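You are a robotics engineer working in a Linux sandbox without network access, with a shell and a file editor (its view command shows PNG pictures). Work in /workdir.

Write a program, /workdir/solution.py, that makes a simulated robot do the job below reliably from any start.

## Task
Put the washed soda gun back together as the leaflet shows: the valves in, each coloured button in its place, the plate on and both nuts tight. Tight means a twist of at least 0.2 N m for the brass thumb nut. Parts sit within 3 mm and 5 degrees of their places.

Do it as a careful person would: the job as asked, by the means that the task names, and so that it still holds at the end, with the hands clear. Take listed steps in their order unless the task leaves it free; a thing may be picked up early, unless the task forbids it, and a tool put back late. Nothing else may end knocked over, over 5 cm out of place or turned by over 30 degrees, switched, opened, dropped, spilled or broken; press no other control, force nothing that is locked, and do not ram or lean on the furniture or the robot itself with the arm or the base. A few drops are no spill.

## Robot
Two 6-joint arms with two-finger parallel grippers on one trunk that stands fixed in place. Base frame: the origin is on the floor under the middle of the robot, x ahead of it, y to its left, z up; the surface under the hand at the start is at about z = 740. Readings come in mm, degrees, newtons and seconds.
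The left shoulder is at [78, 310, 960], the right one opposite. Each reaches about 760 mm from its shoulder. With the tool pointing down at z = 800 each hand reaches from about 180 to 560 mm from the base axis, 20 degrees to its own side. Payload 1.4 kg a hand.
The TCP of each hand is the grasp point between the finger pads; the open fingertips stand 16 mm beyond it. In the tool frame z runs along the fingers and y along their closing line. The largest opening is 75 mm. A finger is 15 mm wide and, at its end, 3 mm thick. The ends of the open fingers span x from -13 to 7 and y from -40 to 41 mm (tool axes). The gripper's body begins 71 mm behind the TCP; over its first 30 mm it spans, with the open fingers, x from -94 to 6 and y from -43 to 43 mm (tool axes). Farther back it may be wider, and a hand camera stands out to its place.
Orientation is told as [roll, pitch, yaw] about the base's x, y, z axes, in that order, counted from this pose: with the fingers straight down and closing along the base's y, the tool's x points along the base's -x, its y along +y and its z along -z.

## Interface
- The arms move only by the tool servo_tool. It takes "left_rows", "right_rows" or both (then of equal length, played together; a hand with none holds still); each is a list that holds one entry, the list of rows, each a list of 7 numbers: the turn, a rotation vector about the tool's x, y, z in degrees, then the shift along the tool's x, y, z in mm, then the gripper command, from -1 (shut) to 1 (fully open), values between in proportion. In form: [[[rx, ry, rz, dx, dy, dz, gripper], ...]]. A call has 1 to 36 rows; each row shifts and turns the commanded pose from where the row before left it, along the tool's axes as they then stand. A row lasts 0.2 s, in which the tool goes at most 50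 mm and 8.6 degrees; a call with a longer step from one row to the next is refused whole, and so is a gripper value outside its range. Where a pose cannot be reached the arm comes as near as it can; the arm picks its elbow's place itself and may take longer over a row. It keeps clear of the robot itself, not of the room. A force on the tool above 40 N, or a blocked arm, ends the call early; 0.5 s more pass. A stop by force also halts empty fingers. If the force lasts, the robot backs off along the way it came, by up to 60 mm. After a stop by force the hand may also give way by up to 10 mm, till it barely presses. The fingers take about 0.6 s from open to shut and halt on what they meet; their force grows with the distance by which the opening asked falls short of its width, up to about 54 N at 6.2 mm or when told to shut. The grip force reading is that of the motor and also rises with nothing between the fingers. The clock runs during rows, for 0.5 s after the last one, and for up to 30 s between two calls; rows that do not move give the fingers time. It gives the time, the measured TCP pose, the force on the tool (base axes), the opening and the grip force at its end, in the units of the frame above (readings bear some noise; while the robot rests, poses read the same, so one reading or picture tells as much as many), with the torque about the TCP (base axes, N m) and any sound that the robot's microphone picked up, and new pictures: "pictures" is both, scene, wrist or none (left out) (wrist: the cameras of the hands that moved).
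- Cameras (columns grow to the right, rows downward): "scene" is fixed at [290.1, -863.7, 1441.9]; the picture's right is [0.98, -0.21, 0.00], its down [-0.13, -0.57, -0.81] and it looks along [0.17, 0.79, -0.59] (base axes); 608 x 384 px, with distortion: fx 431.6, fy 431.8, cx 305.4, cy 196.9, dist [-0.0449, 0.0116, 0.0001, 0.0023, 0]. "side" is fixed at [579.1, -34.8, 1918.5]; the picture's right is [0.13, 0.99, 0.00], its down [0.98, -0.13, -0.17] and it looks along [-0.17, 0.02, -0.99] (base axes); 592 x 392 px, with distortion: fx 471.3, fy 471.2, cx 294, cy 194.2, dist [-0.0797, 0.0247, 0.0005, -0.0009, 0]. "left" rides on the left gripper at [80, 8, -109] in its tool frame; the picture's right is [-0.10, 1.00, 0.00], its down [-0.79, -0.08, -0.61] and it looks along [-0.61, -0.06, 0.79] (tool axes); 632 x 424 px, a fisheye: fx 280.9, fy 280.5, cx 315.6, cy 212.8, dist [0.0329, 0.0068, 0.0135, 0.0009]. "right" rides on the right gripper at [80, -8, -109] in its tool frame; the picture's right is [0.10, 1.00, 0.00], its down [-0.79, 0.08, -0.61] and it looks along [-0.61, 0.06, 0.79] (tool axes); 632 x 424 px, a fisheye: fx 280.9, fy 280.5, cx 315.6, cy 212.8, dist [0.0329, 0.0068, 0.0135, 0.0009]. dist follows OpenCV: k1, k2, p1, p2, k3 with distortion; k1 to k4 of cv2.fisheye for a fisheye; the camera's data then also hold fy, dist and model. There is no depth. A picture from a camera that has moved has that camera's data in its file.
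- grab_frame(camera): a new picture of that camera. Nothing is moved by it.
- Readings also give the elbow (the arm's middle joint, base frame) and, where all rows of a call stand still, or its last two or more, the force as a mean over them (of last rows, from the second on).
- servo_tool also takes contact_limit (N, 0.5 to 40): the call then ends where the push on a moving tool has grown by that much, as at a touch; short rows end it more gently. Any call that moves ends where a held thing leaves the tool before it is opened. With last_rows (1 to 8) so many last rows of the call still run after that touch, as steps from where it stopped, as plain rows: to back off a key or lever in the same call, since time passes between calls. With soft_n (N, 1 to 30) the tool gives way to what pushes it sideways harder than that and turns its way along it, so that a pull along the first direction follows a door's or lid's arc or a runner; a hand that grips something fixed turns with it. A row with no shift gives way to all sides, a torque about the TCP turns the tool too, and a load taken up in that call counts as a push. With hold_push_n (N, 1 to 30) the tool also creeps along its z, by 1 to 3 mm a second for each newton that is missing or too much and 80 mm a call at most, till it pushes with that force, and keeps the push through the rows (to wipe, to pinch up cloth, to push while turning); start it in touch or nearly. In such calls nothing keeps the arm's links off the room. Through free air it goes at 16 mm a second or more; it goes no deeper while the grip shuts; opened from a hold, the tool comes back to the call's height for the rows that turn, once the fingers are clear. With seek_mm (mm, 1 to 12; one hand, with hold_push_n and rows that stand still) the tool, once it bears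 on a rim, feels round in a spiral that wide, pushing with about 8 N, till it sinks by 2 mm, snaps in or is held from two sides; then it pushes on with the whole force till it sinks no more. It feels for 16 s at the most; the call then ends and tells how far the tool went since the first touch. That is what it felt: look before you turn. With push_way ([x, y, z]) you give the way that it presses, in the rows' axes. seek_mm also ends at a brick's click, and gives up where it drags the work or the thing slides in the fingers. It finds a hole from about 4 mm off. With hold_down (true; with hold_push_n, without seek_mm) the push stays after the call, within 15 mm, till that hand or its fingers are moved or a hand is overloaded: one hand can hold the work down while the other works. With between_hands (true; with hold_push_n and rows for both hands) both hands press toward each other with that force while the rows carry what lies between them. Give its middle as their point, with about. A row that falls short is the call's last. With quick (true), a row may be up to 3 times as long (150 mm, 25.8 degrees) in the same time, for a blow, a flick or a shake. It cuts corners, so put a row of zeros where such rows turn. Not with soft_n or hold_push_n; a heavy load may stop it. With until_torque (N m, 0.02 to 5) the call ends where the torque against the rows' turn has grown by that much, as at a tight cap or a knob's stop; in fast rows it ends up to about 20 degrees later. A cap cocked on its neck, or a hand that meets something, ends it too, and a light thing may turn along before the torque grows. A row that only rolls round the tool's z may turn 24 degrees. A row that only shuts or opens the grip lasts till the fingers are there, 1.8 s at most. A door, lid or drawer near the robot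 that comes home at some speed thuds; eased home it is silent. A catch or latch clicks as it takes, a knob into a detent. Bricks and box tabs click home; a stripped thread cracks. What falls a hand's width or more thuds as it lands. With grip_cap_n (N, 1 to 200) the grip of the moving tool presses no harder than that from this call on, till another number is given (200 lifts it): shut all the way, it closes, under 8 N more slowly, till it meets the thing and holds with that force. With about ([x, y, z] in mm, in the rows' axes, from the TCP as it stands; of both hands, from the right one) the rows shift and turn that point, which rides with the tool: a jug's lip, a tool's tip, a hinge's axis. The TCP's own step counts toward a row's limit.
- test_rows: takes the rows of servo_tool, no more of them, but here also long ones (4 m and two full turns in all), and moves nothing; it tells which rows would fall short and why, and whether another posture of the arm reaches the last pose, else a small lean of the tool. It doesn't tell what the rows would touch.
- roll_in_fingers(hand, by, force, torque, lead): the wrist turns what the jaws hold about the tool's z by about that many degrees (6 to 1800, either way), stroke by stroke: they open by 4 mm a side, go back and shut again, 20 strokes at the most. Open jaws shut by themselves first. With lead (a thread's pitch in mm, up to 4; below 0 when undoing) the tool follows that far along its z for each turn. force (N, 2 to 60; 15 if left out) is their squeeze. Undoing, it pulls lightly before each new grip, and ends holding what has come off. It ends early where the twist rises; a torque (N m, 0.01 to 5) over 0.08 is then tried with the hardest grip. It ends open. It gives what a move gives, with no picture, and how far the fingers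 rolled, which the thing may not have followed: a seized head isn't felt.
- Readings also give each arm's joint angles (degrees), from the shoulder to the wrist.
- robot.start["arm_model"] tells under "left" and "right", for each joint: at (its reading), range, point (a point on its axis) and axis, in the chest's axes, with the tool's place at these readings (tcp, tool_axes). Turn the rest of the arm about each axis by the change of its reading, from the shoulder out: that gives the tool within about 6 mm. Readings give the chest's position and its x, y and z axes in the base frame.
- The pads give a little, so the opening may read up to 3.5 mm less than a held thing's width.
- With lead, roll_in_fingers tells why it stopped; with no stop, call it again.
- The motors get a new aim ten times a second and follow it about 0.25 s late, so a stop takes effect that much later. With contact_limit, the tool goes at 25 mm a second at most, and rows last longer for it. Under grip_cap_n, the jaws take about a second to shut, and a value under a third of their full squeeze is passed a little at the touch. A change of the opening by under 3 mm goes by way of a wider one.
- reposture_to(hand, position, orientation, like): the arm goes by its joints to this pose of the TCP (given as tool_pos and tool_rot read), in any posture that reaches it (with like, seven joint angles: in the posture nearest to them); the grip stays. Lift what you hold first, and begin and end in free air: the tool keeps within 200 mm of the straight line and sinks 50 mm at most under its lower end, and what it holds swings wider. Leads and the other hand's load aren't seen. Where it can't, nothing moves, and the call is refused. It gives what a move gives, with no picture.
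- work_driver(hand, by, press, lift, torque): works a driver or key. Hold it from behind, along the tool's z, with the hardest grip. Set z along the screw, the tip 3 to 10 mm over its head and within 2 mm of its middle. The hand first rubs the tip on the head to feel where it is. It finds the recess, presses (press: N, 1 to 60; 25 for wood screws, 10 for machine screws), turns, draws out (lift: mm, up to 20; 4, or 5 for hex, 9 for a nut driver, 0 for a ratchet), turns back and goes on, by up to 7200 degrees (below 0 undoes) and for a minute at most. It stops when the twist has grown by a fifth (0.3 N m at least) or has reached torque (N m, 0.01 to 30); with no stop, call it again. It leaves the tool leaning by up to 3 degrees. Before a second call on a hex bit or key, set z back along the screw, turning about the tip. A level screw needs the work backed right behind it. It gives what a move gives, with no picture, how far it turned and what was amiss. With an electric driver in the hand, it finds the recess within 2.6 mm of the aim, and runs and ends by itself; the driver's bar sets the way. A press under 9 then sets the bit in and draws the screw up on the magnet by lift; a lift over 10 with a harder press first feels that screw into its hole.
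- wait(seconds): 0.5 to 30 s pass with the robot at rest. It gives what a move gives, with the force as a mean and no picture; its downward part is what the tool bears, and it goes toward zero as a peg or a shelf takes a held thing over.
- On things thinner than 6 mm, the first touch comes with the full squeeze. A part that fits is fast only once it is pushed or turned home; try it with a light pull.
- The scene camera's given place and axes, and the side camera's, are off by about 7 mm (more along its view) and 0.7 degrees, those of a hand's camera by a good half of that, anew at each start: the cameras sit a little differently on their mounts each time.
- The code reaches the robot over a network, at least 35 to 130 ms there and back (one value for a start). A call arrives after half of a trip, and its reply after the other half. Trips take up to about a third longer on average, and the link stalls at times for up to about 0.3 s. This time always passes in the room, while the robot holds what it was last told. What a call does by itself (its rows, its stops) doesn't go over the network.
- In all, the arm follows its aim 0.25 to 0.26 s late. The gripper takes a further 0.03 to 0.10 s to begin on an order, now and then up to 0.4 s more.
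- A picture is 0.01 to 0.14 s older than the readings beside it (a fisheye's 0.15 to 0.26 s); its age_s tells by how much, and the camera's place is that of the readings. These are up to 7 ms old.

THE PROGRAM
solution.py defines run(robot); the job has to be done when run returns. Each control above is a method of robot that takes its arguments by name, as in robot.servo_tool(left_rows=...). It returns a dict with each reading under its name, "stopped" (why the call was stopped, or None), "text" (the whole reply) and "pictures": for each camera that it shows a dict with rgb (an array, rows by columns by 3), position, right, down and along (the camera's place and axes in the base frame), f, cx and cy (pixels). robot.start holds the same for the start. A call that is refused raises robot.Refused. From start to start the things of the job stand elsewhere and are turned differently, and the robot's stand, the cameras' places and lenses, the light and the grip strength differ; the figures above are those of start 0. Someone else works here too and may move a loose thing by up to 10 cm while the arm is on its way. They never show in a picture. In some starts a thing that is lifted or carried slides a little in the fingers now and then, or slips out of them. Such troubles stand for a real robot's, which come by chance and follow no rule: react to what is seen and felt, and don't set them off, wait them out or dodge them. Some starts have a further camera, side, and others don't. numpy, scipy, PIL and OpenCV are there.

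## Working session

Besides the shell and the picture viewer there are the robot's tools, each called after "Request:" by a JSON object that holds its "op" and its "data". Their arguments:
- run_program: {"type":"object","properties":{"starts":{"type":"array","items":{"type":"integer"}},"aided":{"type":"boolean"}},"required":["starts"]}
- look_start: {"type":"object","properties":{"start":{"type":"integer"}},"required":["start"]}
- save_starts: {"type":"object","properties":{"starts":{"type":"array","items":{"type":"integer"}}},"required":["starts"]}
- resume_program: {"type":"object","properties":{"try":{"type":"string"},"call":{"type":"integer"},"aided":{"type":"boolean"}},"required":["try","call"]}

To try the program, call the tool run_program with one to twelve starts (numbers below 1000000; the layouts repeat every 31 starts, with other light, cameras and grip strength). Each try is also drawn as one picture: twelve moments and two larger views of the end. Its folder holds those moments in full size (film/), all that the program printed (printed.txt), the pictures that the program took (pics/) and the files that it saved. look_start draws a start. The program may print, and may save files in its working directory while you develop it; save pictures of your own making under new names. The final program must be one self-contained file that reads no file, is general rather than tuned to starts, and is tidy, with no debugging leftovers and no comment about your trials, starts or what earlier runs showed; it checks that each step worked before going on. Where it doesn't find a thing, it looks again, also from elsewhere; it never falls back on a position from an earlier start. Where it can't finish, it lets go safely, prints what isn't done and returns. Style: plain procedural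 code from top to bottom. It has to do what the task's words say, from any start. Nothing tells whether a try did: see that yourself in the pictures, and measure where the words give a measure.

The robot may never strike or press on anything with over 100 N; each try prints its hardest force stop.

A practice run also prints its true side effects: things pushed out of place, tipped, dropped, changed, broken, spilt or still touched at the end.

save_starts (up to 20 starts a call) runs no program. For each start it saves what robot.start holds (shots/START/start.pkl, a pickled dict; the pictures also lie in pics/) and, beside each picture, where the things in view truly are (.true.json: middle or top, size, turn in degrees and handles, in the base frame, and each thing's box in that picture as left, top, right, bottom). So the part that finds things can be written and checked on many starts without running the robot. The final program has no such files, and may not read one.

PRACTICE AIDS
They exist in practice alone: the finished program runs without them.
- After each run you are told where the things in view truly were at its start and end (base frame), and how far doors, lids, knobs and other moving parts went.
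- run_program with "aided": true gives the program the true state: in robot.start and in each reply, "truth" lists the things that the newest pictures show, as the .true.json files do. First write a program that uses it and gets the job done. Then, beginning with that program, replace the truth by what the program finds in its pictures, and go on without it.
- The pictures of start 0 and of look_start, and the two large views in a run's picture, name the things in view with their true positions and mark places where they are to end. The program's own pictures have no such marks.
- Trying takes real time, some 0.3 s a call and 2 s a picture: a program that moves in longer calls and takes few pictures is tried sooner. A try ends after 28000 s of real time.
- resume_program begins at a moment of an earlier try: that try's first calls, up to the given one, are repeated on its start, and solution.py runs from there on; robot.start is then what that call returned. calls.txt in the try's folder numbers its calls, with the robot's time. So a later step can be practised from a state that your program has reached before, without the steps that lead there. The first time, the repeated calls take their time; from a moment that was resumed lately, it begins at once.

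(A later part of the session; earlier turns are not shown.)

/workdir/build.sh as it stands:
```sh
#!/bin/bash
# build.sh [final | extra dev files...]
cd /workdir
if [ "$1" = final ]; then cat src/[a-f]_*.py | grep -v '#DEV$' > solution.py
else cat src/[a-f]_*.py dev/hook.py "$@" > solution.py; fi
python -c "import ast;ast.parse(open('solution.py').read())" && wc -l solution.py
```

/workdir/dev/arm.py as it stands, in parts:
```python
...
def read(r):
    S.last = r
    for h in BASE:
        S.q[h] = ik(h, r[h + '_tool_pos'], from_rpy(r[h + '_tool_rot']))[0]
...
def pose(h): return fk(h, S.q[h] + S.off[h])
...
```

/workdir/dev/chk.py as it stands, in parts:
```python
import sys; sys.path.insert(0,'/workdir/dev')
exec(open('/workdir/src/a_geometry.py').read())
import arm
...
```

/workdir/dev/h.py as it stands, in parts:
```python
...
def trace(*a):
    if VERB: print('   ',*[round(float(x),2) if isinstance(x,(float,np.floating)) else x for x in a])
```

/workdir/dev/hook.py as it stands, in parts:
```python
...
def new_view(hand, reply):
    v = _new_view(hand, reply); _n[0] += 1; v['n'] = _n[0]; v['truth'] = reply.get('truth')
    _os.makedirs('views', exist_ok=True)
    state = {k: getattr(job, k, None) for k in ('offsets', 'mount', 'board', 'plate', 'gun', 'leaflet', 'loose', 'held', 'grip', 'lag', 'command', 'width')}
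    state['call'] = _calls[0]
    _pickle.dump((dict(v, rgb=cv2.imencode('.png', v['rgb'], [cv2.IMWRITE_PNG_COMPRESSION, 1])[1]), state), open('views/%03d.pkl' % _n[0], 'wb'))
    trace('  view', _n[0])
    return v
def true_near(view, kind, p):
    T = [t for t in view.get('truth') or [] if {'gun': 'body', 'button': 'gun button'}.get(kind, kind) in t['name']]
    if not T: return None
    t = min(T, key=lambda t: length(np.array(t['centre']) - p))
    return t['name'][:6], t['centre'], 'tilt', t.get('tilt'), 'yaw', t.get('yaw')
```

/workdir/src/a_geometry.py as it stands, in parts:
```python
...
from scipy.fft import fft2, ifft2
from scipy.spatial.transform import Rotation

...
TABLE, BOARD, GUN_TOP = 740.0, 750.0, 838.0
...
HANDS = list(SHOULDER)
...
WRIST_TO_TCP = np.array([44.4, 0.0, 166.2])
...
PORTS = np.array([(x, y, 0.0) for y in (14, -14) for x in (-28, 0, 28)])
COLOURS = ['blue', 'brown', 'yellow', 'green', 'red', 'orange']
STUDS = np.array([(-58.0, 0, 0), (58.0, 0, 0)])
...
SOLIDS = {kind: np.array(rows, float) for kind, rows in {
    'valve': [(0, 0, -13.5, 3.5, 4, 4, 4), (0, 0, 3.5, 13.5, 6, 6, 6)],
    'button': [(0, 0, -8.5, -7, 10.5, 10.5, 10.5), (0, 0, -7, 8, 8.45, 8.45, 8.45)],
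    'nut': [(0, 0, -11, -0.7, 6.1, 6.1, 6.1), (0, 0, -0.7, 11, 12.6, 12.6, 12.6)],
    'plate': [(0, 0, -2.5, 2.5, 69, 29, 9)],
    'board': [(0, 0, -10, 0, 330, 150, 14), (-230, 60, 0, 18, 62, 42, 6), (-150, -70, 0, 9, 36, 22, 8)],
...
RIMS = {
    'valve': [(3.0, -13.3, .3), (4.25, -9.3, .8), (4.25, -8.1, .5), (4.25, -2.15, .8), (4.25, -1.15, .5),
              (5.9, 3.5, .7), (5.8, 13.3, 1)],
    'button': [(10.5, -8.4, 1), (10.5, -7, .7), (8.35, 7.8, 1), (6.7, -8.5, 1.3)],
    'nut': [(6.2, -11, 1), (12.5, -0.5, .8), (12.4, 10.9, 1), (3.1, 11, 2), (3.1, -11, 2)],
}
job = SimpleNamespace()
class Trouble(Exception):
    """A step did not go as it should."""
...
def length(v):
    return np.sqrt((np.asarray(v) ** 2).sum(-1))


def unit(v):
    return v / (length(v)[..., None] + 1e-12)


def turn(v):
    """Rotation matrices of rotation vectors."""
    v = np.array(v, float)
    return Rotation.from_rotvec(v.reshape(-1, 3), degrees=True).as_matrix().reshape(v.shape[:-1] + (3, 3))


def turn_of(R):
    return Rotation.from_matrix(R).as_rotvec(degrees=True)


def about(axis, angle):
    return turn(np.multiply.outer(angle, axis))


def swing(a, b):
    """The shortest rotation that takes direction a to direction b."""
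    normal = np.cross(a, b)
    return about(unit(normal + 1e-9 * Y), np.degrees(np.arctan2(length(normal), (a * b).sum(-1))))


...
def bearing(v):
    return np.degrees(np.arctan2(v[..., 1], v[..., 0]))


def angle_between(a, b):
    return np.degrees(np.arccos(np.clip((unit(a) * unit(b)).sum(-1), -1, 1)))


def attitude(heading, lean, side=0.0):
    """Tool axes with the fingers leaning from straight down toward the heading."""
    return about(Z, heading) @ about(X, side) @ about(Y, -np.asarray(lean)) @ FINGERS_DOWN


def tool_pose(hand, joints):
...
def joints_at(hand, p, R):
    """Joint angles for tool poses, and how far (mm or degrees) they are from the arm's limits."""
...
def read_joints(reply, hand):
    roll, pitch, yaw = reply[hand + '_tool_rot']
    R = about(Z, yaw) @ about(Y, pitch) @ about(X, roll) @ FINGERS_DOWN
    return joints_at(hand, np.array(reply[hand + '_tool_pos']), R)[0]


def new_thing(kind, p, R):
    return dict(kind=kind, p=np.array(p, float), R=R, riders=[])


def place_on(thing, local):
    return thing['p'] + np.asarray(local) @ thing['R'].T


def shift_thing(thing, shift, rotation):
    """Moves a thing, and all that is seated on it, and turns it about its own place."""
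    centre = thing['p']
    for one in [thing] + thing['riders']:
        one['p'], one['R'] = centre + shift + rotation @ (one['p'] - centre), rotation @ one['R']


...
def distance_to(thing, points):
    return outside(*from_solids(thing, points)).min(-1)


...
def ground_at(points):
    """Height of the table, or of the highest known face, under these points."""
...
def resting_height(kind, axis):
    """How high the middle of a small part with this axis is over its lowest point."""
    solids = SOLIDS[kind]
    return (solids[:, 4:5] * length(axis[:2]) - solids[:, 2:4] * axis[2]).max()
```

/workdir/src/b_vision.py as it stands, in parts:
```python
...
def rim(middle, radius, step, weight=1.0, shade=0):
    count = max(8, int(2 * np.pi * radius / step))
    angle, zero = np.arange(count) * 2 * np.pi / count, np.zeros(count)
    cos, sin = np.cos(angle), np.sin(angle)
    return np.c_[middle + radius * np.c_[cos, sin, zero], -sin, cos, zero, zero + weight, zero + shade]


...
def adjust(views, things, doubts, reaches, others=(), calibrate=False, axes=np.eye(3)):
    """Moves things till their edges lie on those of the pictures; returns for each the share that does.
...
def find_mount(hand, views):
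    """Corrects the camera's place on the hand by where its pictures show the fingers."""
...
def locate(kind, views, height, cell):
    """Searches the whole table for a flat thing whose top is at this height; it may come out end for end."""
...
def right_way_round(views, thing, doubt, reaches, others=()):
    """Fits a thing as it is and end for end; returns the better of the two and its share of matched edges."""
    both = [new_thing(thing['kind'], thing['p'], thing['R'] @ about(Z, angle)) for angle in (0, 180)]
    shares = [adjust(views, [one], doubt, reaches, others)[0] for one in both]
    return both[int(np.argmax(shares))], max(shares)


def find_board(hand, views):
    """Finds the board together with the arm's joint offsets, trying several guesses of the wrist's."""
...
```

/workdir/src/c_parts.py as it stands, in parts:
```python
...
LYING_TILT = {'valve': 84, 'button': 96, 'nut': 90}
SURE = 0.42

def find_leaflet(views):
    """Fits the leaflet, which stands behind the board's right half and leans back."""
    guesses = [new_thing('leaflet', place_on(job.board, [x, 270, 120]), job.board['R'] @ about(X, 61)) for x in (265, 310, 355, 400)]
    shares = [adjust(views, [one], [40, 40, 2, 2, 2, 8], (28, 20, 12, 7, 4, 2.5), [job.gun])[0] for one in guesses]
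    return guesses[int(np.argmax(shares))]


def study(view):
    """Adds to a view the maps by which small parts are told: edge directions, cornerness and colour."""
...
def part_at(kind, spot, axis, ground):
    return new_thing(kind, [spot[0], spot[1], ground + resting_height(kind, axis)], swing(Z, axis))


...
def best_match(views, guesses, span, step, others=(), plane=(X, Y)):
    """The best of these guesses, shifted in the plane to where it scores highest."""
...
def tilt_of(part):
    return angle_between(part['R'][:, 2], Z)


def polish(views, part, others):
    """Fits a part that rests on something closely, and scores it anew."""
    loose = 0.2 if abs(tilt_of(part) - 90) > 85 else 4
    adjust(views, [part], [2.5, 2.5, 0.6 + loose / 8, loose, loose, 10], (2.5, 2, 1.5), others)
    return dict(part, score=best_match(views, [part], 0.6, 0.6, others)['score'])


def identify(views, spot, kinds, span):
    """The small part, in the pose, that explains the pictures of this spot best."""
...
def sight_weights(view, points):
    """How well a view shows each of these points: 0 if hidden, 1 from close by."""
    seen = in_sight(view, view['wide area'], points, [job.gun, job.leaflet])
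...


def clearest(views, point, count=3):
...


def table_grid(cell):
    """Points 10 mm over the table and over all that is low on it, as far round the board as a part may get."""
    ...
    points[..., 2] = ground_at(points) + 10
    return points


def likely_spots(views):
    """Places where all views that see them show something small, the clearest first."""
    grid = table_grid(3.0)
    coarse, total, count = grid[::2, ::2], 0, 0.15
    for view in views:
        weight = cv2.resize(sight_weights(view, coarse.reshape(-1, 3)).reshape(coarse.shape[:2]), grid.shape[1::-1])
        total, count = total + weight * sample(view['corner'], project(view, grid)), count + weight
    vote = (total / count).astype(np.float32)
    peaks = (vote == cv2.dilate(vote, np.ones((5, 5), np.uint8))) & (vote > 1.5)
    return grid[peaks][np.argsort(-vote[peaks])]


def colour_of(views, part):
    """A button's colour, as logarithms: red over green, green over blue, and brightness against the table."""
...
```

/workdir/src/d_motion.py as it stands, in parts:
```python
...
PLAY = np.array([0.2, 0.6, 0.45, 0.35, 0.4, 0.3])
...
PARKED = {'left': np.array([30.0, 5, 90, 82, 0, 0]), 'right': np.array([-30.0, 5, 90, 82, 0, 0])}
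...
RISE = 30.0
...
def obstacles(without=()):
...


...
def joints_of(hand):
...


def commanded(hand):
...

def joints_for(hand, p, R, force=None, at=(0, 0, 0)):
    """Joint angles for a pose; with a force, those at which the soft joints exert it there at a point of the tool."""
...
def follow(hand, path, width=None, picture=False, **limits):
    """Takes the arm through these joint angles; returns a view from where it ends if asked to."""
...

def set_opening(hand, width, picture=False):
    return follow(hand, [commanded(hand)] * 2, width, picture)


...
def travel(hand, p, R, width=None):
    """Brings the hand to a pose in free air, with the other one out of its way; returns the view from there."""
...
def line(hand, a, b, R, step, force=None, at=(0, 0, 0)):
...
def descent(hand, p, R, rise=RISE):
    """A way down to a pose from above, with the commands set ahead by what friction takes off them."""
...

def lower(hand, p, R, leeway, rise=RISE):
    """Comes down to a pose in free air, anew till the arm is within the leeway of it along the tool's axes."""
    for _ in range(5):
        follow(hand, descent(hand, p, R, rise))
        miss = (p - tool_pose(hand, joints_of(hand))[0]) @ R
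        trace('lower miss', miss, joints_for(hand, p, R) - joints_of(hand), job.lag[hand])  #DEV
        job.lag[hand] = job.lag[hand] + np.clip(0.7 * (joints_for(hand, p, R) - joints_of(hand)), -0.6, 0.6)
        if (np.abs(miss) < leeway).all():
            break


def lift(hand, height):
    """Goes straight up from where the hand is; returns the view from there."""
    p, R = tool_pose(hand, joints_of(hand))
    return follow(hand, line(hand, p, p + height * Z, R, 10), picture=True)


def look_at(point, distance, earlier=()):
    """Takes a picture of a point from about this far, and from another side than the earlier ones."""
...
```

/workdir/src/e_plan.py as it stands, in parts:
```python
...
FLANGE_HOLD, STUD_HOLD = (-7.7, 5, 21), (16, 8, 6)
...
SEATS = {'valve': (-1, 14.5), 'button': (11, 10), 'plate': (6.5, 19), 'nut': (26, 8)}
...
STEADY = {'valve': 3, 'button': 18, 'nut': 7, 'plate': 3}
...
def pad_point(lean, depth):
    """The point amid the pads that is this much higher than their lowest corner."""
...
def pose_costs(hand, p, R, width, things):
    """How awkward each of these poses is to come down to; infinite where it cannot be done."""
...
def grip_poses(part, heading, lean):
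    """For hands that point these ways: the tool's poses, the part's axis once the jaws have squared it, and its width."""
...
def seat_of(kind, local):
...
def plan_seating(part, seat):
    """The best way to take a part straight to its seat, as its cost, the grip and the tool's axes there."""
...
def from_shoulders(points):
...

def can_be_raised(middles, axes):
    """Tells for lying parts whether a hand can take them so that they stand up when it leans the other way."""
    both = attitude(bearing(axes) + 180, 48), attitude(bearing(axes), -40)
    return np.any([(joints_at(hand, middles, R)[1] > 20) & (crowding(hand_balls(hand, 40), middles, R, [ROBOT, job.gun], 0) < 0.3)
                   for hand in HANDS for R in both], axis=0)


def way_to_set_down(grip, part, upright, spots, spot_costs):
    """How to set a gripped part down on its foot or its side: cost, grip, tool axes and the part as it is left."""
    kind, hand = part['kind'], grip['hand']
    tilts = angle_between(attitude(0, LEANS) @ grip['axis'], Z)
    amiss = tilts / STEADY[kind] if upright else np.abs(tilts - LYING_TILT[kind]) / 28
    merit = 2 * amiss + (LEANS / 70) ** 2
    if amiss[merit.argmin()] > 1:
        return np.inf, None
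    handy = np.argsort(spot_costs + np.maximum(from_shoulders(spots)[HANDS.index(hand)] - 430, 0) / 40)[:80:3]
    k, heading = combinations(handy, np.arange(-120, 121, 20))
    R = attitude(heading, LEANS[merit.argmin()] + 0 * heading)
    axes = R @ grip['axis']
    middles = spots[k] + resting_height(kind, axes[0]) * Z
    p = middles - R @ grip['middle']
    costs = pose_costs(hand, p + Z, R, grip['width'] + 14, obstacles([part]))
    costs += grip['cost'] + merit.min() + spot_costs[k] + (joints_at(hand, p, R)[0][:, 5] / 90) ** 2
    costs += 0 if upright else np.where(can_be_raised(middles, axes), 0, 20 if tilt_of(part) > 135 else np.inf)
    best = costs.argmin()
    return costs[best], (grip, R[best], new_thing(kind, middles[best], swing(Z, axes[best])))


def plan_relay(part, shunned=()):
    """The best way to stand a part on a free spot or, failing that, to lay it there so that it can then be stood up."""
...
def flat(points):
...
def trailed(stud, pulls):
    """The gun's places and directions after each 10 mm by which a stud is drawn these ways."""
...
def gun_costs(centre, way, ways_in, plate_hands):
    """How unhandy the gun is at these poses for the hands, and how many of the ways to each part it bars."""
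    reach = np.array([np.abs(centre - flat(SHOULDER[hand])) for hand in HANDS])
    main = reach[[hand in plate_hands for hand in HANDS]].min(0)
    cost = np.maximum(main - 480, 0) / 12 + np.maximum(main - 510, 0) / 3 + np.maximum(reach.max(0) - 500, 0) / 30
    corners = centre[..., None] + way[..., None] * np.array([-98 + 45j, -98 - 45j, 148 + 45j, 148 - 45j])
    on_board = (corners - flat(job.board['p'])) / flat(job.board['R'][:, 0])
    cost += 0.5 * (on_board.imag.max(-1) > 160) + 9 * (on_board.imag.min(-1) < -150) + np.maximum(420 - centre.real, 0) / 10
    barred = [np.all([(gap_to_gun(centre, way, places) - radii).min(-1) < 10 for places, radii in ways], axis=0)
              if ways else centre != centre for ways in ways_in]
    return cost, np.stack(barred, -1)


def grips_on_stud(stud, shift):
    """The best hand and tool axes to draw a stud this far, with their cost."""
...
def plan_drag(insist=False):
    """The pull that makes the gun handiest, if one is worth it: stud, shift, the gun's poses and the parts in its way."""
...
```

```bash
cd /workdir; python - <<'E'
f='src/e_plan.py'; s=open(f).read()
old=s[s.index('def can_be_raised'):s.index('def way_to_set_down')]
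new='''def can_be_raised(part, middles, axes):
    """Tells for places of a lying part whether a hand can take it so that it stands up when the hand leans the other way."""
    both = attitude(bearing(axes) + 180, 45), attitude(bearing(axes), -40)
    return np.any([pose_costs(hand, middles + 11 * Z, R, 40, obstacles([part])) < 2.5 for hand in HANDS for R in both], axis=0)


'''
s=s.replace(old,new).replace("can_be_raised(middles, axes), 0","can_be_raised(part, middles, axes), 0")
old=s[s.index("    main = reach[["):s.index("    corners = centre[..., None]")]
new='''    for_plate = np.max([joints_at(hand, np.stack([centre.real, centre.imag, 0 * way.real + GUN_TOP + 50], -1),
                                  attitude(np.angle(way, deg=True) + flip, 15))[1] for hand in plate_hands for flip in (0, 180)], axis=0)
    cost = np.maximum(reach.min(0) - 470, 0) / 8 + np.maximum(reach.max(0) - 500, 0) / 25 + np.maximum(20 - for_plate, 0) / 2.5
'''
s=s.replace(old,new)
open(f,'w').write(s)

f='src/d_motion.py'; s=open(f).read()
old=s[s.index('def lower('):s.index('def lift(')]
new='''def lower(hand, p, R, leeway=1.5, rise=RISE):
    """Comes down to a pose in free air, anew till the arm is within the leeway of its height."""
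    for _ in range(5):
        follow(hand, descent(hand, p, R, rise))
        miss, lag = p - tool_pose(hand, joints_of(hand))[0], joints_for(hand, p, R) - joints_of(hand)
        trace('lower miss', miss, 'lag', lag, 'had', job.lag[hand], 'dir', (joints_for(hand, p, R) - joints_for(hand, p + rise * Z, R))[1:4])  #DEV
        job.lag[hand] = job.lag[hand] + np.clip(0.7 * lag, -0.6, 0.6)
        if abs(miss[2]) < leeway and length(miss[:2]) < leeway + 1:
            break


def look(hand):
    return follow(hand, [commanded(hand)], picture=True)


'''
s=s.replace(old,new)
s=s.replace('''def set_opening(hand, width, picture=False):
    return follow(hand, [commanded(hand)] * 2, width, picture)
''','''def set_opening(hand, width):
    follow(hand, [commanded(hand)] * 2, width)
''')
open(f,'w').write(s)
E
cat > src/f_steps.py <<'E'


# ---------------------------------------------------------------- getting to know the table

# Where the left hand first looks from: x, y, z, heading, lean. The right hand does so mirrored.
SURVEY = [(290, 330, 980, 0, 5), (440, 330, 970, 0, 12), (450, 100, 970, -20, 12), (300, 100, 980, -20, 5)]
NEEDED = {'valve': 6, 'button': 6, 'nut': 2}
# Each colour as red over green, green over blue and brightness, all as logarithms.
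HUES = {'blue': (-0.54, -0.46, -0.24), 'brown': (0.45, 0.26, -0.74), 'yellow': (0.22, 1.11, -0.37),
        'green': (-0.78, 0.60, -0.43), 'red': (1.18, 0.02, -0.18), 'orange': (0.64, 0.80, -0.06)}


def begin(robot):
    job.robot, job.reply, job.held, job.grip, job.loose = robot, robot.start, None, None, []
    job.offsets, job.lag = {hand: np.zeros(6) for hand in HANDS}, {hand: np.zeros(6) for hand in HANDS}
    job.command, job.width, job.mount = {}, {}, {}
    for hand in HANDS:
        job.command[hand], job.width[hand] = read_joints(robot.start, hand), robot.start[hand + '_width']
        (p, R), picture = tool_pose(hand, job.command[hand]), robot.start['pictures'][hand]
        axes = turn(turn_of(np.array([picture['right'], picture['down'], picture['along']]).T))
        job.mount[hand] = dict(p=(picture['position'] - p) @ R, R=R.T @ axes)


def survey():
    """Looks the table over with both hands, finds the large things and calibrates arms and cameras on them."""
    views, boards = [], []
    follow('right', [PARKED['right']])
    for hand, side in zip(HANDS, (1, -1)):
        own = [follow(hand, [joints_for(hand, np.array([x, side * y, z]), attitude(side * heading, lean))], 8, picture=True)
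               for x, y, z, heading, lean in SURVEY]
        follow(hand, [PARKED[hand]])
        find_mount(hand, own + [new_view(hand, job.robot.start)])
        boards.append(find_board(hand, own))
        views += own
    job.board = max(boards, key=lambda found: found[1])[0]
    adjust(views, [job.board], [30, 30, 0.1, 0.05, 0.05, 8], (20, 14, 10, 7, 5, 4, 3), calibrate=True)
    job.plate, job.gun = locate('plate', views, BOARD + 14, 2.5), find_gun(views)
    shares = adjust(views, [job.board, job.plate, job.gun], [[30, 30, 0.1, 0.05, 0.05, 8], [5, 5, 0.5, 0.2, 0.2, 5], [5, 5, 3, 2, 2, 5]],
                    (4, 3, 2, 2, 1.5), calibrate=True)
    trace('survey', [found[1] for found in boards], shares, 'gun', job.gun['p'], bearing(job.gun['R'][:, 0]), job.offsets)  #DEV
    job.leaflet, job.loose = find_leaflet(views), [job.plate]
    return views


def find_gun(views):
    return right_way_round(views, locate('gun', views, GUN_TOP, 2.0), [5, 5, 3, 2, 2, 5], (4, 3, 2))[0]


def loose(kind):
    return [part for part in job.loose if part['kind'] == kind]


def forget(part):
    job.loose = [one for one in job.loose if one is not part]


def lacking():
    known = [part['kind'] for part in job.loose + job.gun['riders']]
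    return [kind for kind, count in NEEDED.items() if known.count(kind) < count]


def examine(views, spot):
    """The part at this spot, if any, from a look close enough to tell."""
    for distance in (200, 160):
        near = [view for view in views if sight_weights(view, spot[None])[0] > 0.7]
        if len(near) < (1 if distance == 200 else 2):
            view = look_at(spot, distance, near)
            views += [study(view)] if view else []
        seen_from = clearest(views, spot, 2)
        part = identify(seen_from[:1], spot, list(RIMS), 9) if seen_from else None
        if not part or not FAINT < part['score'] < SURE + 0.1:
            break
    if part and part['score'] > FAINT:
        return dict(part, hue=colour_of(seen_from[:1], part))
    return None


def find_parts(views, centre, radius):
    """Finds the loose small parts round a place anew; looks on where it has seen least while any are lacking."""
    views, tried = [study(view) for view in views], []
    job.loose = [part for part in job.loose if part is job.plate or length(part['p'] - centre) > radius]
    for _ in range(8):
        for spot in likely_spots(views):
            if length(spot - centre) > radius + 20 or any(length(spot - other) < 9 for other in tried):
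                continue
            if any(distance_to(part, spot) < 8 for part in job.loose):
                continue
            tried.append(spot)
            part = examine(views, spot)
            if part and all(length(part['p'] - other['p']) > 15 for other in job.loose):
                job.loose.append(part)
        if not lacking():
            break
        grid = table_grid(25.0).reshape(-1, 3)
        seen = sum(sight_weights(view, grid) for view in views) + sum(np.exp(-(length(grid - spot) / 60) ** 2) for spot in tried[-3:])
        hope = np.exp(-np.maximum(distance_to(job.board, grid), 0) / 80 - 3 * seen) * (length(grid - centre) < radius)
        tried.append(grid[(hope * (distance_to(job.gun, grid) > 15)).argmax()])
        view = look_at(tried[-1], 200, views)
        views += [study(view)] if view else []


def button_of(colour):
    """The loose button that has this colour, if all loose buttons get the open colours that suit them best."""
    colours, buttons = COLOURS[sum(part['kind'] == 'button' for part in job.gun['riders']):], loose('button')
    misfit = np.array([[length((part['hue'] - HUES[name]) / [0.1, 0.12, 0.25]) for part in buttons] for name in colours])
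    rows, columns = linear_sum_assignment(misfit.reshape(len(colours), -1))
    return [buttons[k] for row, k in zip(rows, columns) if colours[row] == colour and misfit[row, k] < 6]


# ---------------------------------------------------------------- keeping things in sight

def sight_part(view, part, span):
    """Fits a resting part in a close view; raises Trouble if it is gone or not as the plan took it to be."""
    if part is job.plate:
        share = adjust([view], [part], [span, span, 1, 0.3, 0.3, 3], (1.5 * span, span, 4, 2.5, 1.5), obstacles([part]))[0]
        trace('plate', part['p'], share)  #DEV
        if share < 0.35:
            raise Trouble('the plate is not where it was')
        return
    views, others = [study(view)], [job.board, job.gun]
    found = polish(views, best_match(views, [part], span, 1.0, others), others)
    if found['score'] < SURE + 0.1:
        other = identify(views, np.r_[part['p'][:2], ground_at(part['p']) + 10], list(RIMS), span)
        found = other if other['score'] > found['score'] + 0.04 else found
    trace('sight', found['kind'], found['p'], 'moved', found['p'] - part['p'], 'tilt', tilt_of(found), found['score'], true_near(view, part['kind'], part['p']))  #DEV
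    if found['score'] < FAINT + 0.05:
        forget(part)
        job.last_seen = part['p']
        raise Trouble('a %s is not where it was' % part['kind'])
    changed = found['kind'] != part['kind'] or angle_between(found['R'][:, 2], part['R'][:, 2]) > 20
    part.update(found, hue=colour_of(views, found))
    if changed:
        raise Trouble('a %s lies otherwise than it seemed' % part['kind'])


def sight_gun(view):
    was = job.gun['p']
    share = adjust([view], [job.gun], [4, 4, 2, 0.7, 0.7, 2], (10, 7, 4, 2.5, 2, 1.5), [job.held] if job.held else [])[0]
    trace('gun', job.gun['p'], 'moved', job.gun['p'] - was, 'tilt', tilt_of(job.gun), share)  #DEV
    if share < 0.25:
        raise Trouble('the gun is not where it was')


def carry_with(pose):
    job.held.update(p=place_on(pose, job.grip['p']), R=pose['R'] @ job.grip['R'])


def note_grip(view):
    job.grip.update(p=(job.held['p'] - view['p']) @ view['R'], R=view['R'].T @ job.held['R'])


def sight_held(view):
    """Fits the part in the fingers, which may have slid or turned in them."""
    part, was = job.held, job.grip['p']
    if view['width'] < 4:
        raise Trouble('the %s has left the fingers' % part['kind'])
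    carry_with(view)
    share = adjust([view], [part], [1, 0.3, 1, 0.7, 1.5, 0.7], (3, 2, 1.5), [job.gun], axes=view['R'])[0]
    note_grip(view)
    trace('held', job.grip['p'], 'axis', job.grip['R'][:, 2], 'moved', job.grip['p'] - was, share, 'at', part['p'], true_near(view, part['kind'], part['p']))  #DEV


# ---------------------------------------------------------------- handling

def centre_jaws(hand, shift):
    """Moves the jaws sideways by rolling the wrist, which alone of the joints follows small steps."""
    goal = joints_of(hand)[5] + shift / np.radians(WRIST_TO_TCP[0])
    for _ in range(3):
        short = goal - joints_of(hand)[5]
        if abs(short) < 0.25:
            break
        follow(hand, [np.r_[commanded(hand)[:5], goal + np.sign(short) * PLAY[5]]])


def shut_on(hand, width):
    set_opening(hand, 0)
    if not width - 4.5 < job.reply[hand + '_width'] < width + 3:
        set_opening(hand, width + 14)
        raise Trouble('the fingers did not shut on the thing as they should')


def take(part, grip):
    """Grips a loose part and lifts it."""
    hand, facing = grip['hand'], 0 if part is job.plate else 2
    offset = grip['heading'] - bearing(part['R'][:, facing])
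    sight_part(travel(hand, grip['p'] + 40 * Z, grip['R'], grip['opening']), part, 9)
    for _ in range(4):
        heading = offset + bearing(part['R'][:, facing]) if part is job.plate or 15 < tilt_of(part) < 165 else grip['heading']
        p, R, axis, width = grip_poses(part, heading, grip['lean'])
        lower(hand, p, R)
        view = look(hand)
        sight_part(view, part, 4)
        miss = grip_poses(part, heading, grip['lean'])[0] - view['p']
        trace('take miss', miss)  #DEV
        if abs(miss[2]) < 2.2 and length(miss[:2]) < 3:
            break
    centre_jaws(hand, miss @ view['R'][:, 1])
    shut_on(hand, width)
    forget(part)
    R = np.array([axis, Y, np.cross(axis, Y)]).T @ about(Y, 90) if part is job.plate else swing(Z, axis)
    middle = (part['p'] - view['p']) @ view['R']
    job.held, job.grip = part, dict(hand=hand, p=middle * [1, 0, 1], R=R, width=width)
    sight_held(lift(hand, 40))


def let_go(gap):
    """Opens the fingers this far on each side and lifts the hand off; returns the view from there."""
    hand, width = job.grip['hand'], job.grip['width']
    set_opening(hand, width + 2 * gap)
    job.held = job.grip = None
    return lift(hand, 35)


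def relay(part, grip, R, laid):
    """Takes a part to a free spot and sets it down there."""
    take(part, grip)
    hand = grip['hand']
    sight_held(travel(hand, laid['p'] - R @ job.grip['p'] + 45 * Z, R))
    axis = R @ job.grip['R'][:, 2]
    upright = angle_between(axis, Z) < 25
    if upright and angle_between(axis, Z) < STEADY[part['kind']] + 3:
        R, axis = swing(axis, Z) @ R, Z
    middle = np.r_[laid['p'][:2], ground_at(laid['p']) + resting_height(part['kind'], axis)]
    p = middle - R @ job.grip['p']
    lower(hand, p + 8 * Z, R, 2.5)
    follow(hand, descent(hand, p - 2.5 * Z, R))
    carry_with(dict(zip('pR', tool_pose(hand, joints_of(hand)))))
    if part is not job.plate:
        rests = Z if upright else about(Z, bearing(axis)) @ about(Y, LYING_TILT[part['kind']]) @ Z
        part.update(part_at(part['kind'], part['p'], rests, ground_at(laid['p'])))
    job.loose.append(part)
    sight_part(let_go(7), part, 9)


def squared_to(seat, R):
    """Tool axes near these with which the held part stands as it must on its seat."""
    R = swing(R @ job.grip['R'][:, 2], seat['R'][:, 2]) @ R
    twist = (bearing(R @ job.grip['R'][:, 0] @ seat['R']) + 90) % 180 - 90 if job.held is job.plate else 0
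    return about(seat['R'][:, 2], -twist) @ R


def put_on(local, R):
    """Slides the held part onto its seat, aiming anew by the pictures whenever it lands on the rim."""
    hand, part = job.grip['hand'], job.held
    kind, depth = part['kind'], SEATS[part['kind']][1]
    view = travel(hand, seat_of(kind, local)['p'] - R @ job.grip['p'] + (depth + 28) * Z, R)
    sight_gun(view)
    sight_held(view)
    seat = seat_of(kind, local)
    R, up = squared_to(seat, R), seat['R'][:, 2]
    aim = seat['p'] + depth * up - R @ job.grip['p']
    lower(hand, aim + 6 * Z, R, 2.5)
    for attempt in range(12):
        view = look(hand)
        sight_gun(view)
        sight_held(view)
        seat = seat_of(kind, local)
        off = part['p'] + SOLIDS[kind][0, 2] * (part['R'][:, 2] - up) - seat['p']
        trace('put', attempt, 'off', off @ seat['R'], 'over entry', off @ up - depth, 'tilt', angle_between(part['R'][:, 2], up))  #DEV
        if attempt and off @ up < depth - 3.5:
            break
        if attempt and off @ up < depth + 2.5:
            sight = unit(part['p'] + SOLIDS[kind][0, 2] * up - view['eye'])
            off = off - sight * (off @ up - depth) / (sight @ up)
        turned = squared_to(seat, view['R']) @ view['R'].T
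        if part is job.plate or length(turn_of(turned)) > 3:
            entry = place_on(job.grip, SOLIDS[kind][0, 2] * Z)
            aim, R = aim + R @ entry - turned @ R @ entry, turned @ R
        aim = aim - (off - up * (off @ up)) - up * (off @ up - depth - (6 if attempt == 0 else 0)) * (attempt == 0 or off @ up > depth + 2.5)
        follow(hand, descent(hand, aim - 8 * Z, R, RISE + 8))
    else:
        raise Trouble('the %s does not go on' % kind)
    for force in (3, 7, 12):
        home = aim - depth * up
        follow(hand, line(hand, home + max(off @ up, 1) * up, home, R, 4) + [joints_for(hand, home, R, -push * up) for push in (force / 2, force, force)])
        view = follow(hand, [joints_for(hand, home, R)] * 2, picture=True)
        sight_gun(view)
        sight_held(view)
        off = part['p'] - seat_of(kind, local)['p']
        trace('home', force, off @ seat['R'])  #DEV
        if off @ up < 2:
            break
    seat = seat_of(kind, local)
    part.update(p=seat['p'], R=seat['R'])
    job.gun['riders'].append(part)
    view = let_go(2.5 if kind == 'button' else 5)
    sight_gun(view)
    check = new_thing(kind, part['p'], part['R'])
    share = adjust([view], [check], [0.3, 0.3, 4, 1, 1, 1], (6, 4, 2.5, 1.5), [job.gun], axes=seat['R'])[0]
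    trace('seated', (check['p'] - part['p']) @ seat['R'], share, true_near(view, kind, part['p']), true_near(view, 'gun', part['p']))  #DEV


def turn_round(hand, pivot, p, R, angles, rise=0):
    return [joints_for(hand, pivot + about(Z, a) @ (p - pivot) + rise * Z, about(Z, a) @ R) for a in angles]


def plan_strokes(nut):
    """The hand, lean and run of headings that turn a nut furthest in one stroke."""
    best, headings = (-np.inf,), np.arange(150, -151, -10.0)
    for hand in HANDS:
        for lean in (5, 10, 15, 20, 25, 30):
            R = attitude(headings, lean + 0 * headings)
            joints, room = joints_at(hand, nut['p'] + 5 * Z - R @ pad_point(np.array(lean), 9) + 15 * Z, R)
            fine = np.flatnonzero((room > 12) & (np.abs(joints[:, 5]) < 85))
            for run in np.split(fine, np.flatnonzero(np.diff(fine) > 1) + 1):
                if len(run) > 2 and len(run) - lean / 5 > best[0]:
                    best = len(run) - lean / 5, hand, lean, headings[run]
    if len(best) == 1:
        raise Trouble('the nut is out of reach')
    return best[1:]


def screw_down(nut):
    """Turns a nut clockwise, stroke by stroke, till it holds against a twist well over the one that is asked for."""
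    hand, lean, headings = plan_strokes(nut)
    R, turned, twist = attitude(headings[0], lean), 0, 0
    trace('strokes', hand, lean, headings[[0, -1]])  #DEV
    sight_gun(travel(hand, nut['p'] + 50 * Z, R, 38))
    while turned < 3600:
        p = nut['p'] + 5 * Z - R @ pad_point(np.array(lean), 9)
        lower(hand, p, R, 2.5, 20)
        shut_on(hand, 25)
        angles = np.arange(0, headings[-1] - headings[0] - 1, -7.5)
        try:
            follow(hand, turn_round(hand, nut['p'], p, R, angles), until_torque=0.2)
        except Trouble:
            done = (bearing(tool_pose(hand, joints_of(hand))[1][:, 1]) - bearing(R[:, 1]) + 270) % 360 - 270
            for angle in np.arange(done - 3, angles[-1] - 8, -3):
                follow(hand, turn_round(hand, nut['p'], p, R, [angle] * 2))
                twist = 0.5 * twist + 0.5 * job.reply[hand + '_moment'][2]
                if twist > 0.36:
                    break
        here, now = tool_pose(hand, joints_of(hand))
        done = (bearing(now[:, 1]) - bearing(R[:, 1]) + 270) % 360 - 270
        turned, nut['p'] = turned - done, nut['p'] + done / 360 * Z * (turned < 2160)
        trace('stroke', done, 'turned', turned, 'twist', twist)  #DEV
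        follow(hand, turn_round(hand, nut['p'], p, R, [done]))
        set_opening(hand, 38)
        if twist > 0.36:
            view = lift(hand, 40)
            trace('tight', true_near(view, 'nut', nut['p']))  #DEV
            return
        follow(hand, turn_round(hand, nut['p'], p, R, np.r_[done, np.arange(done, 0, 15)], 20))
    raise Trouble('the nut does not get tight')


def drag_gun(stud, shift):
    """Eases the gun up by a stud, within the hand's payload, and draws it along the table."""
    _, hand, (heading, lean) = grips_on_stud(stud, shift)
    R, pad = attitude(heading, lean), pad_point(lean, STUD_HOLD[1])
    sight_gun(travel(hand, place_on(job.gun, STUDS[stud] + STUD_HOLD[0] * Z) - R @ pad + 35 * Z, R, 22))
    p = place_on(job.gun, STUDS[stud] + STUD_HOLD[0] * Z) - R @ pad
    lower(hand, p, R, 2)
    shut_on(hand, STUD_HOLD[2])
    force = 13 * Z + 6 * unit(shift)
    follow(hand, [joints_for(hand, p, R, share * force, pad) for share in np.linspace(0.1, 1, 8)] + line(hand, p, p + shift, R, 8, force, pad))
    here = np.r_[tool_pose(hand, joints_of(hand))[0][:2], p[2]]
    trace('dragged', here - p, 'of', shift, true_near(look(hand), 'gun', p))  #DEV
    follow(hand, [joints_for(hand, here, R, share * 13 * Z, pad) for share in np.linspace(1, 0, 8)])
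    here = tool_pose(hand, joints_of(hand))[0]
    follow(hand, [joints_for(hand, here, R)] * 2)
    set_opening(hand, 26)
    view = lift(hand, 40)
    centres, ways = trailed(stud, flat(here - p)[None] / abs(flat(here - p)))
    way = ways[min(24, round(abs(flat(here - p)) / 10)), 0]
    R_gun = about(Z, np.angle(way, deg=True))
    middle = np.r_[(here + R @ pad - R_gun @ STUDS[stud])[:2], job.gun['p'][2]]
    shift_thing(job.gun, middle - job.gun['p'], R_gun @ job.gun['R'].T)
    trace('gun guess', job.gun['p'], bearing(job.gun['R'][:, 0]), true_near(view, 'gun', p))  #DEV
    refind_gun()


def refind_gun():
    """Finds the gun, with all that is on it, in new pictures of where it was."""
    views = []
    for _ in range(2):
        views += filter(None, [look_at(job.gun['p'] + 30 * Z, 210, views)])
    found = find_gun(views)
    shift_thing(job.gun, found['p'] - job.gun['p'], found['R'] @ job.gun['R'].T)
    trace('gun found', job.gun['p'], bearing(job.gun['R'][:, 0]), true_near(views[-1], 'gun', job.gun['p']))  #DEV


# ---------------------------------------------------------------- the job

def make_room():
    """Draws the gun to where both hands can work on it and it bars no part, first moving what is in its way."""
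    for _ in range(4):
        plan = plan_drag()
        if not plan:
            return
        stud, shift, poses, in_the_way = plan
        for part in in_the_way:
            way = plan_relay(part, poses)
            if not way:
                raise Trouble('a %s cannot be moved out of the way' % part['kind'])
            relay(part, *way)
        drag_gun(stud, shift)


def fit(kind, local, colour=None):
    """Puts a part of this kind on its seat; parts that lie or are far off are first stood up nearby."""
    for _ in range(5):
        parts = button_of(colour) if colour else loose(kind)
        if not parts:
            raise Trouble('no %s is in sight' % kind)
        part = min(parts, key=lambda part: from_shoulders(part['p']).min() + 3 * tilt_of(part))
        _, grip, R = plan_seating(part, seat_of(kind, local))
        if grip:
            trace('FIT', kind, colour, part['p'], grip['hand'], grip['heading'], grip['lean'])  #DEV
            take(part, grip)
            put_on(local, R)
            return part
        way = plan_relay(part)
        if not way:
            raise Trouble('the %s is out of reach' % kind)
        trace('RELAY', kind, colour, part['p'], tilt_of(part), way[0]['hand'], way[0]['heading'], way[0]['lean'], way[2]['p'], tilt_of(way[2]))  #DEV
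        relay(part, *way)
    raise Trouble('the %s does not come to stand within reach' % kind)
E
python - <<'E'
f='/workdir/src/a_geometry.py'; s=open(f).read()
s=s.replace("from scipy.spatial.transform","from scipy.optimize import linear_sum_assignment\nfrom scipy.spatial.transform")
open(f,'w').write(s)
f='/workdir/src/c_parts.py'; s=open(f).read()
s=s.replace("SURE = 0.42","SURE, FAINT = 0.42, 0.3")
s=s.replace("""    peaks = (vote == cv2.dilate(vote, np.ones((5, 5), np.uint8))) & (vote > 1.5)
    return grid[peaks][np.argsort(-vote[peaks])]
""","""    peaks = (vote == cv2.dilate(vote, np.ones((5, 5), np.uint8))) & (vote > 1.5)
    spots = grid[peaks][np.argsort(-vote[peaks])]
    return spots[may_hold_part(spots)]
""")
s=s.replace('''def likely_spots(views):''','''def may_hold_part(points):
    """Rules out the gun, the plate, the rack and what is beyond the table's edge."""
    local = (points - job.board['p']) @ job.board['R']
    rack = (np.abs(local[:, :2] - SOLIDS['board'][1, :2]) < SOLIDS['board'][1, 4:6] + 3).all(1)
    return ~rack & (local[:, 1] > -195) & (distance_to(job.plate, points) > 12) & (distance_to(job.gun, points) > 11)


def likely_spots(views):''')
open(f,'w').write(s)
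E
cat > dev/x2.py <<'E'
def run(robot):
    begin(robot); views=survey()
    find_parts(views, job.board['p'], 1000)
    for p in job.loose: trace('part',p['kind'],p['p'],tilt_of(p),bearing(p['R'][:,2]),p.get('score'),p.get('hue'))
    _pickle.dump((job.loose,job.board,job.gun,job.plate,job.leaflet),open('world.pkl','wb'))
    trace('lacking',lacking())
    if abs(job.board['p'][0]-423)<25 and abs(job.gun['p'][1]-89)<25 and job.gun['p'][0]<500:
        for k in range(3):
            fit('valve',PORTS[k])
E
./build.sh dev/x2.py; cd dev; python p2.py 0 3 4
```

```text
1569 solution.py
0 35s drags [(1, 140, 3), (0, 50, 0)] gun [422.  30.] -113 relays 5 l10 l10 l15 l15 l20 r10 r20 l10 l10 l10 r15 r15 l5 l10 r10 
3 31s drags [(1, 190, 4)] gun [447.  47.] -154 relays 8 l15 l10 l10 l10 l30 l10 r25 r20 r15 r25 r20 r15 l10 r30 r10 
4 21s drags [(1, 220, 3)] gun [419.  -8.] -159 relays 4 r10 l15 l10 l10 l10 r10 r10 r10 r15 r15 l10 r20 l10 FAIL ('button', [707.0, -93.0, 748.0], 180, 0)
```

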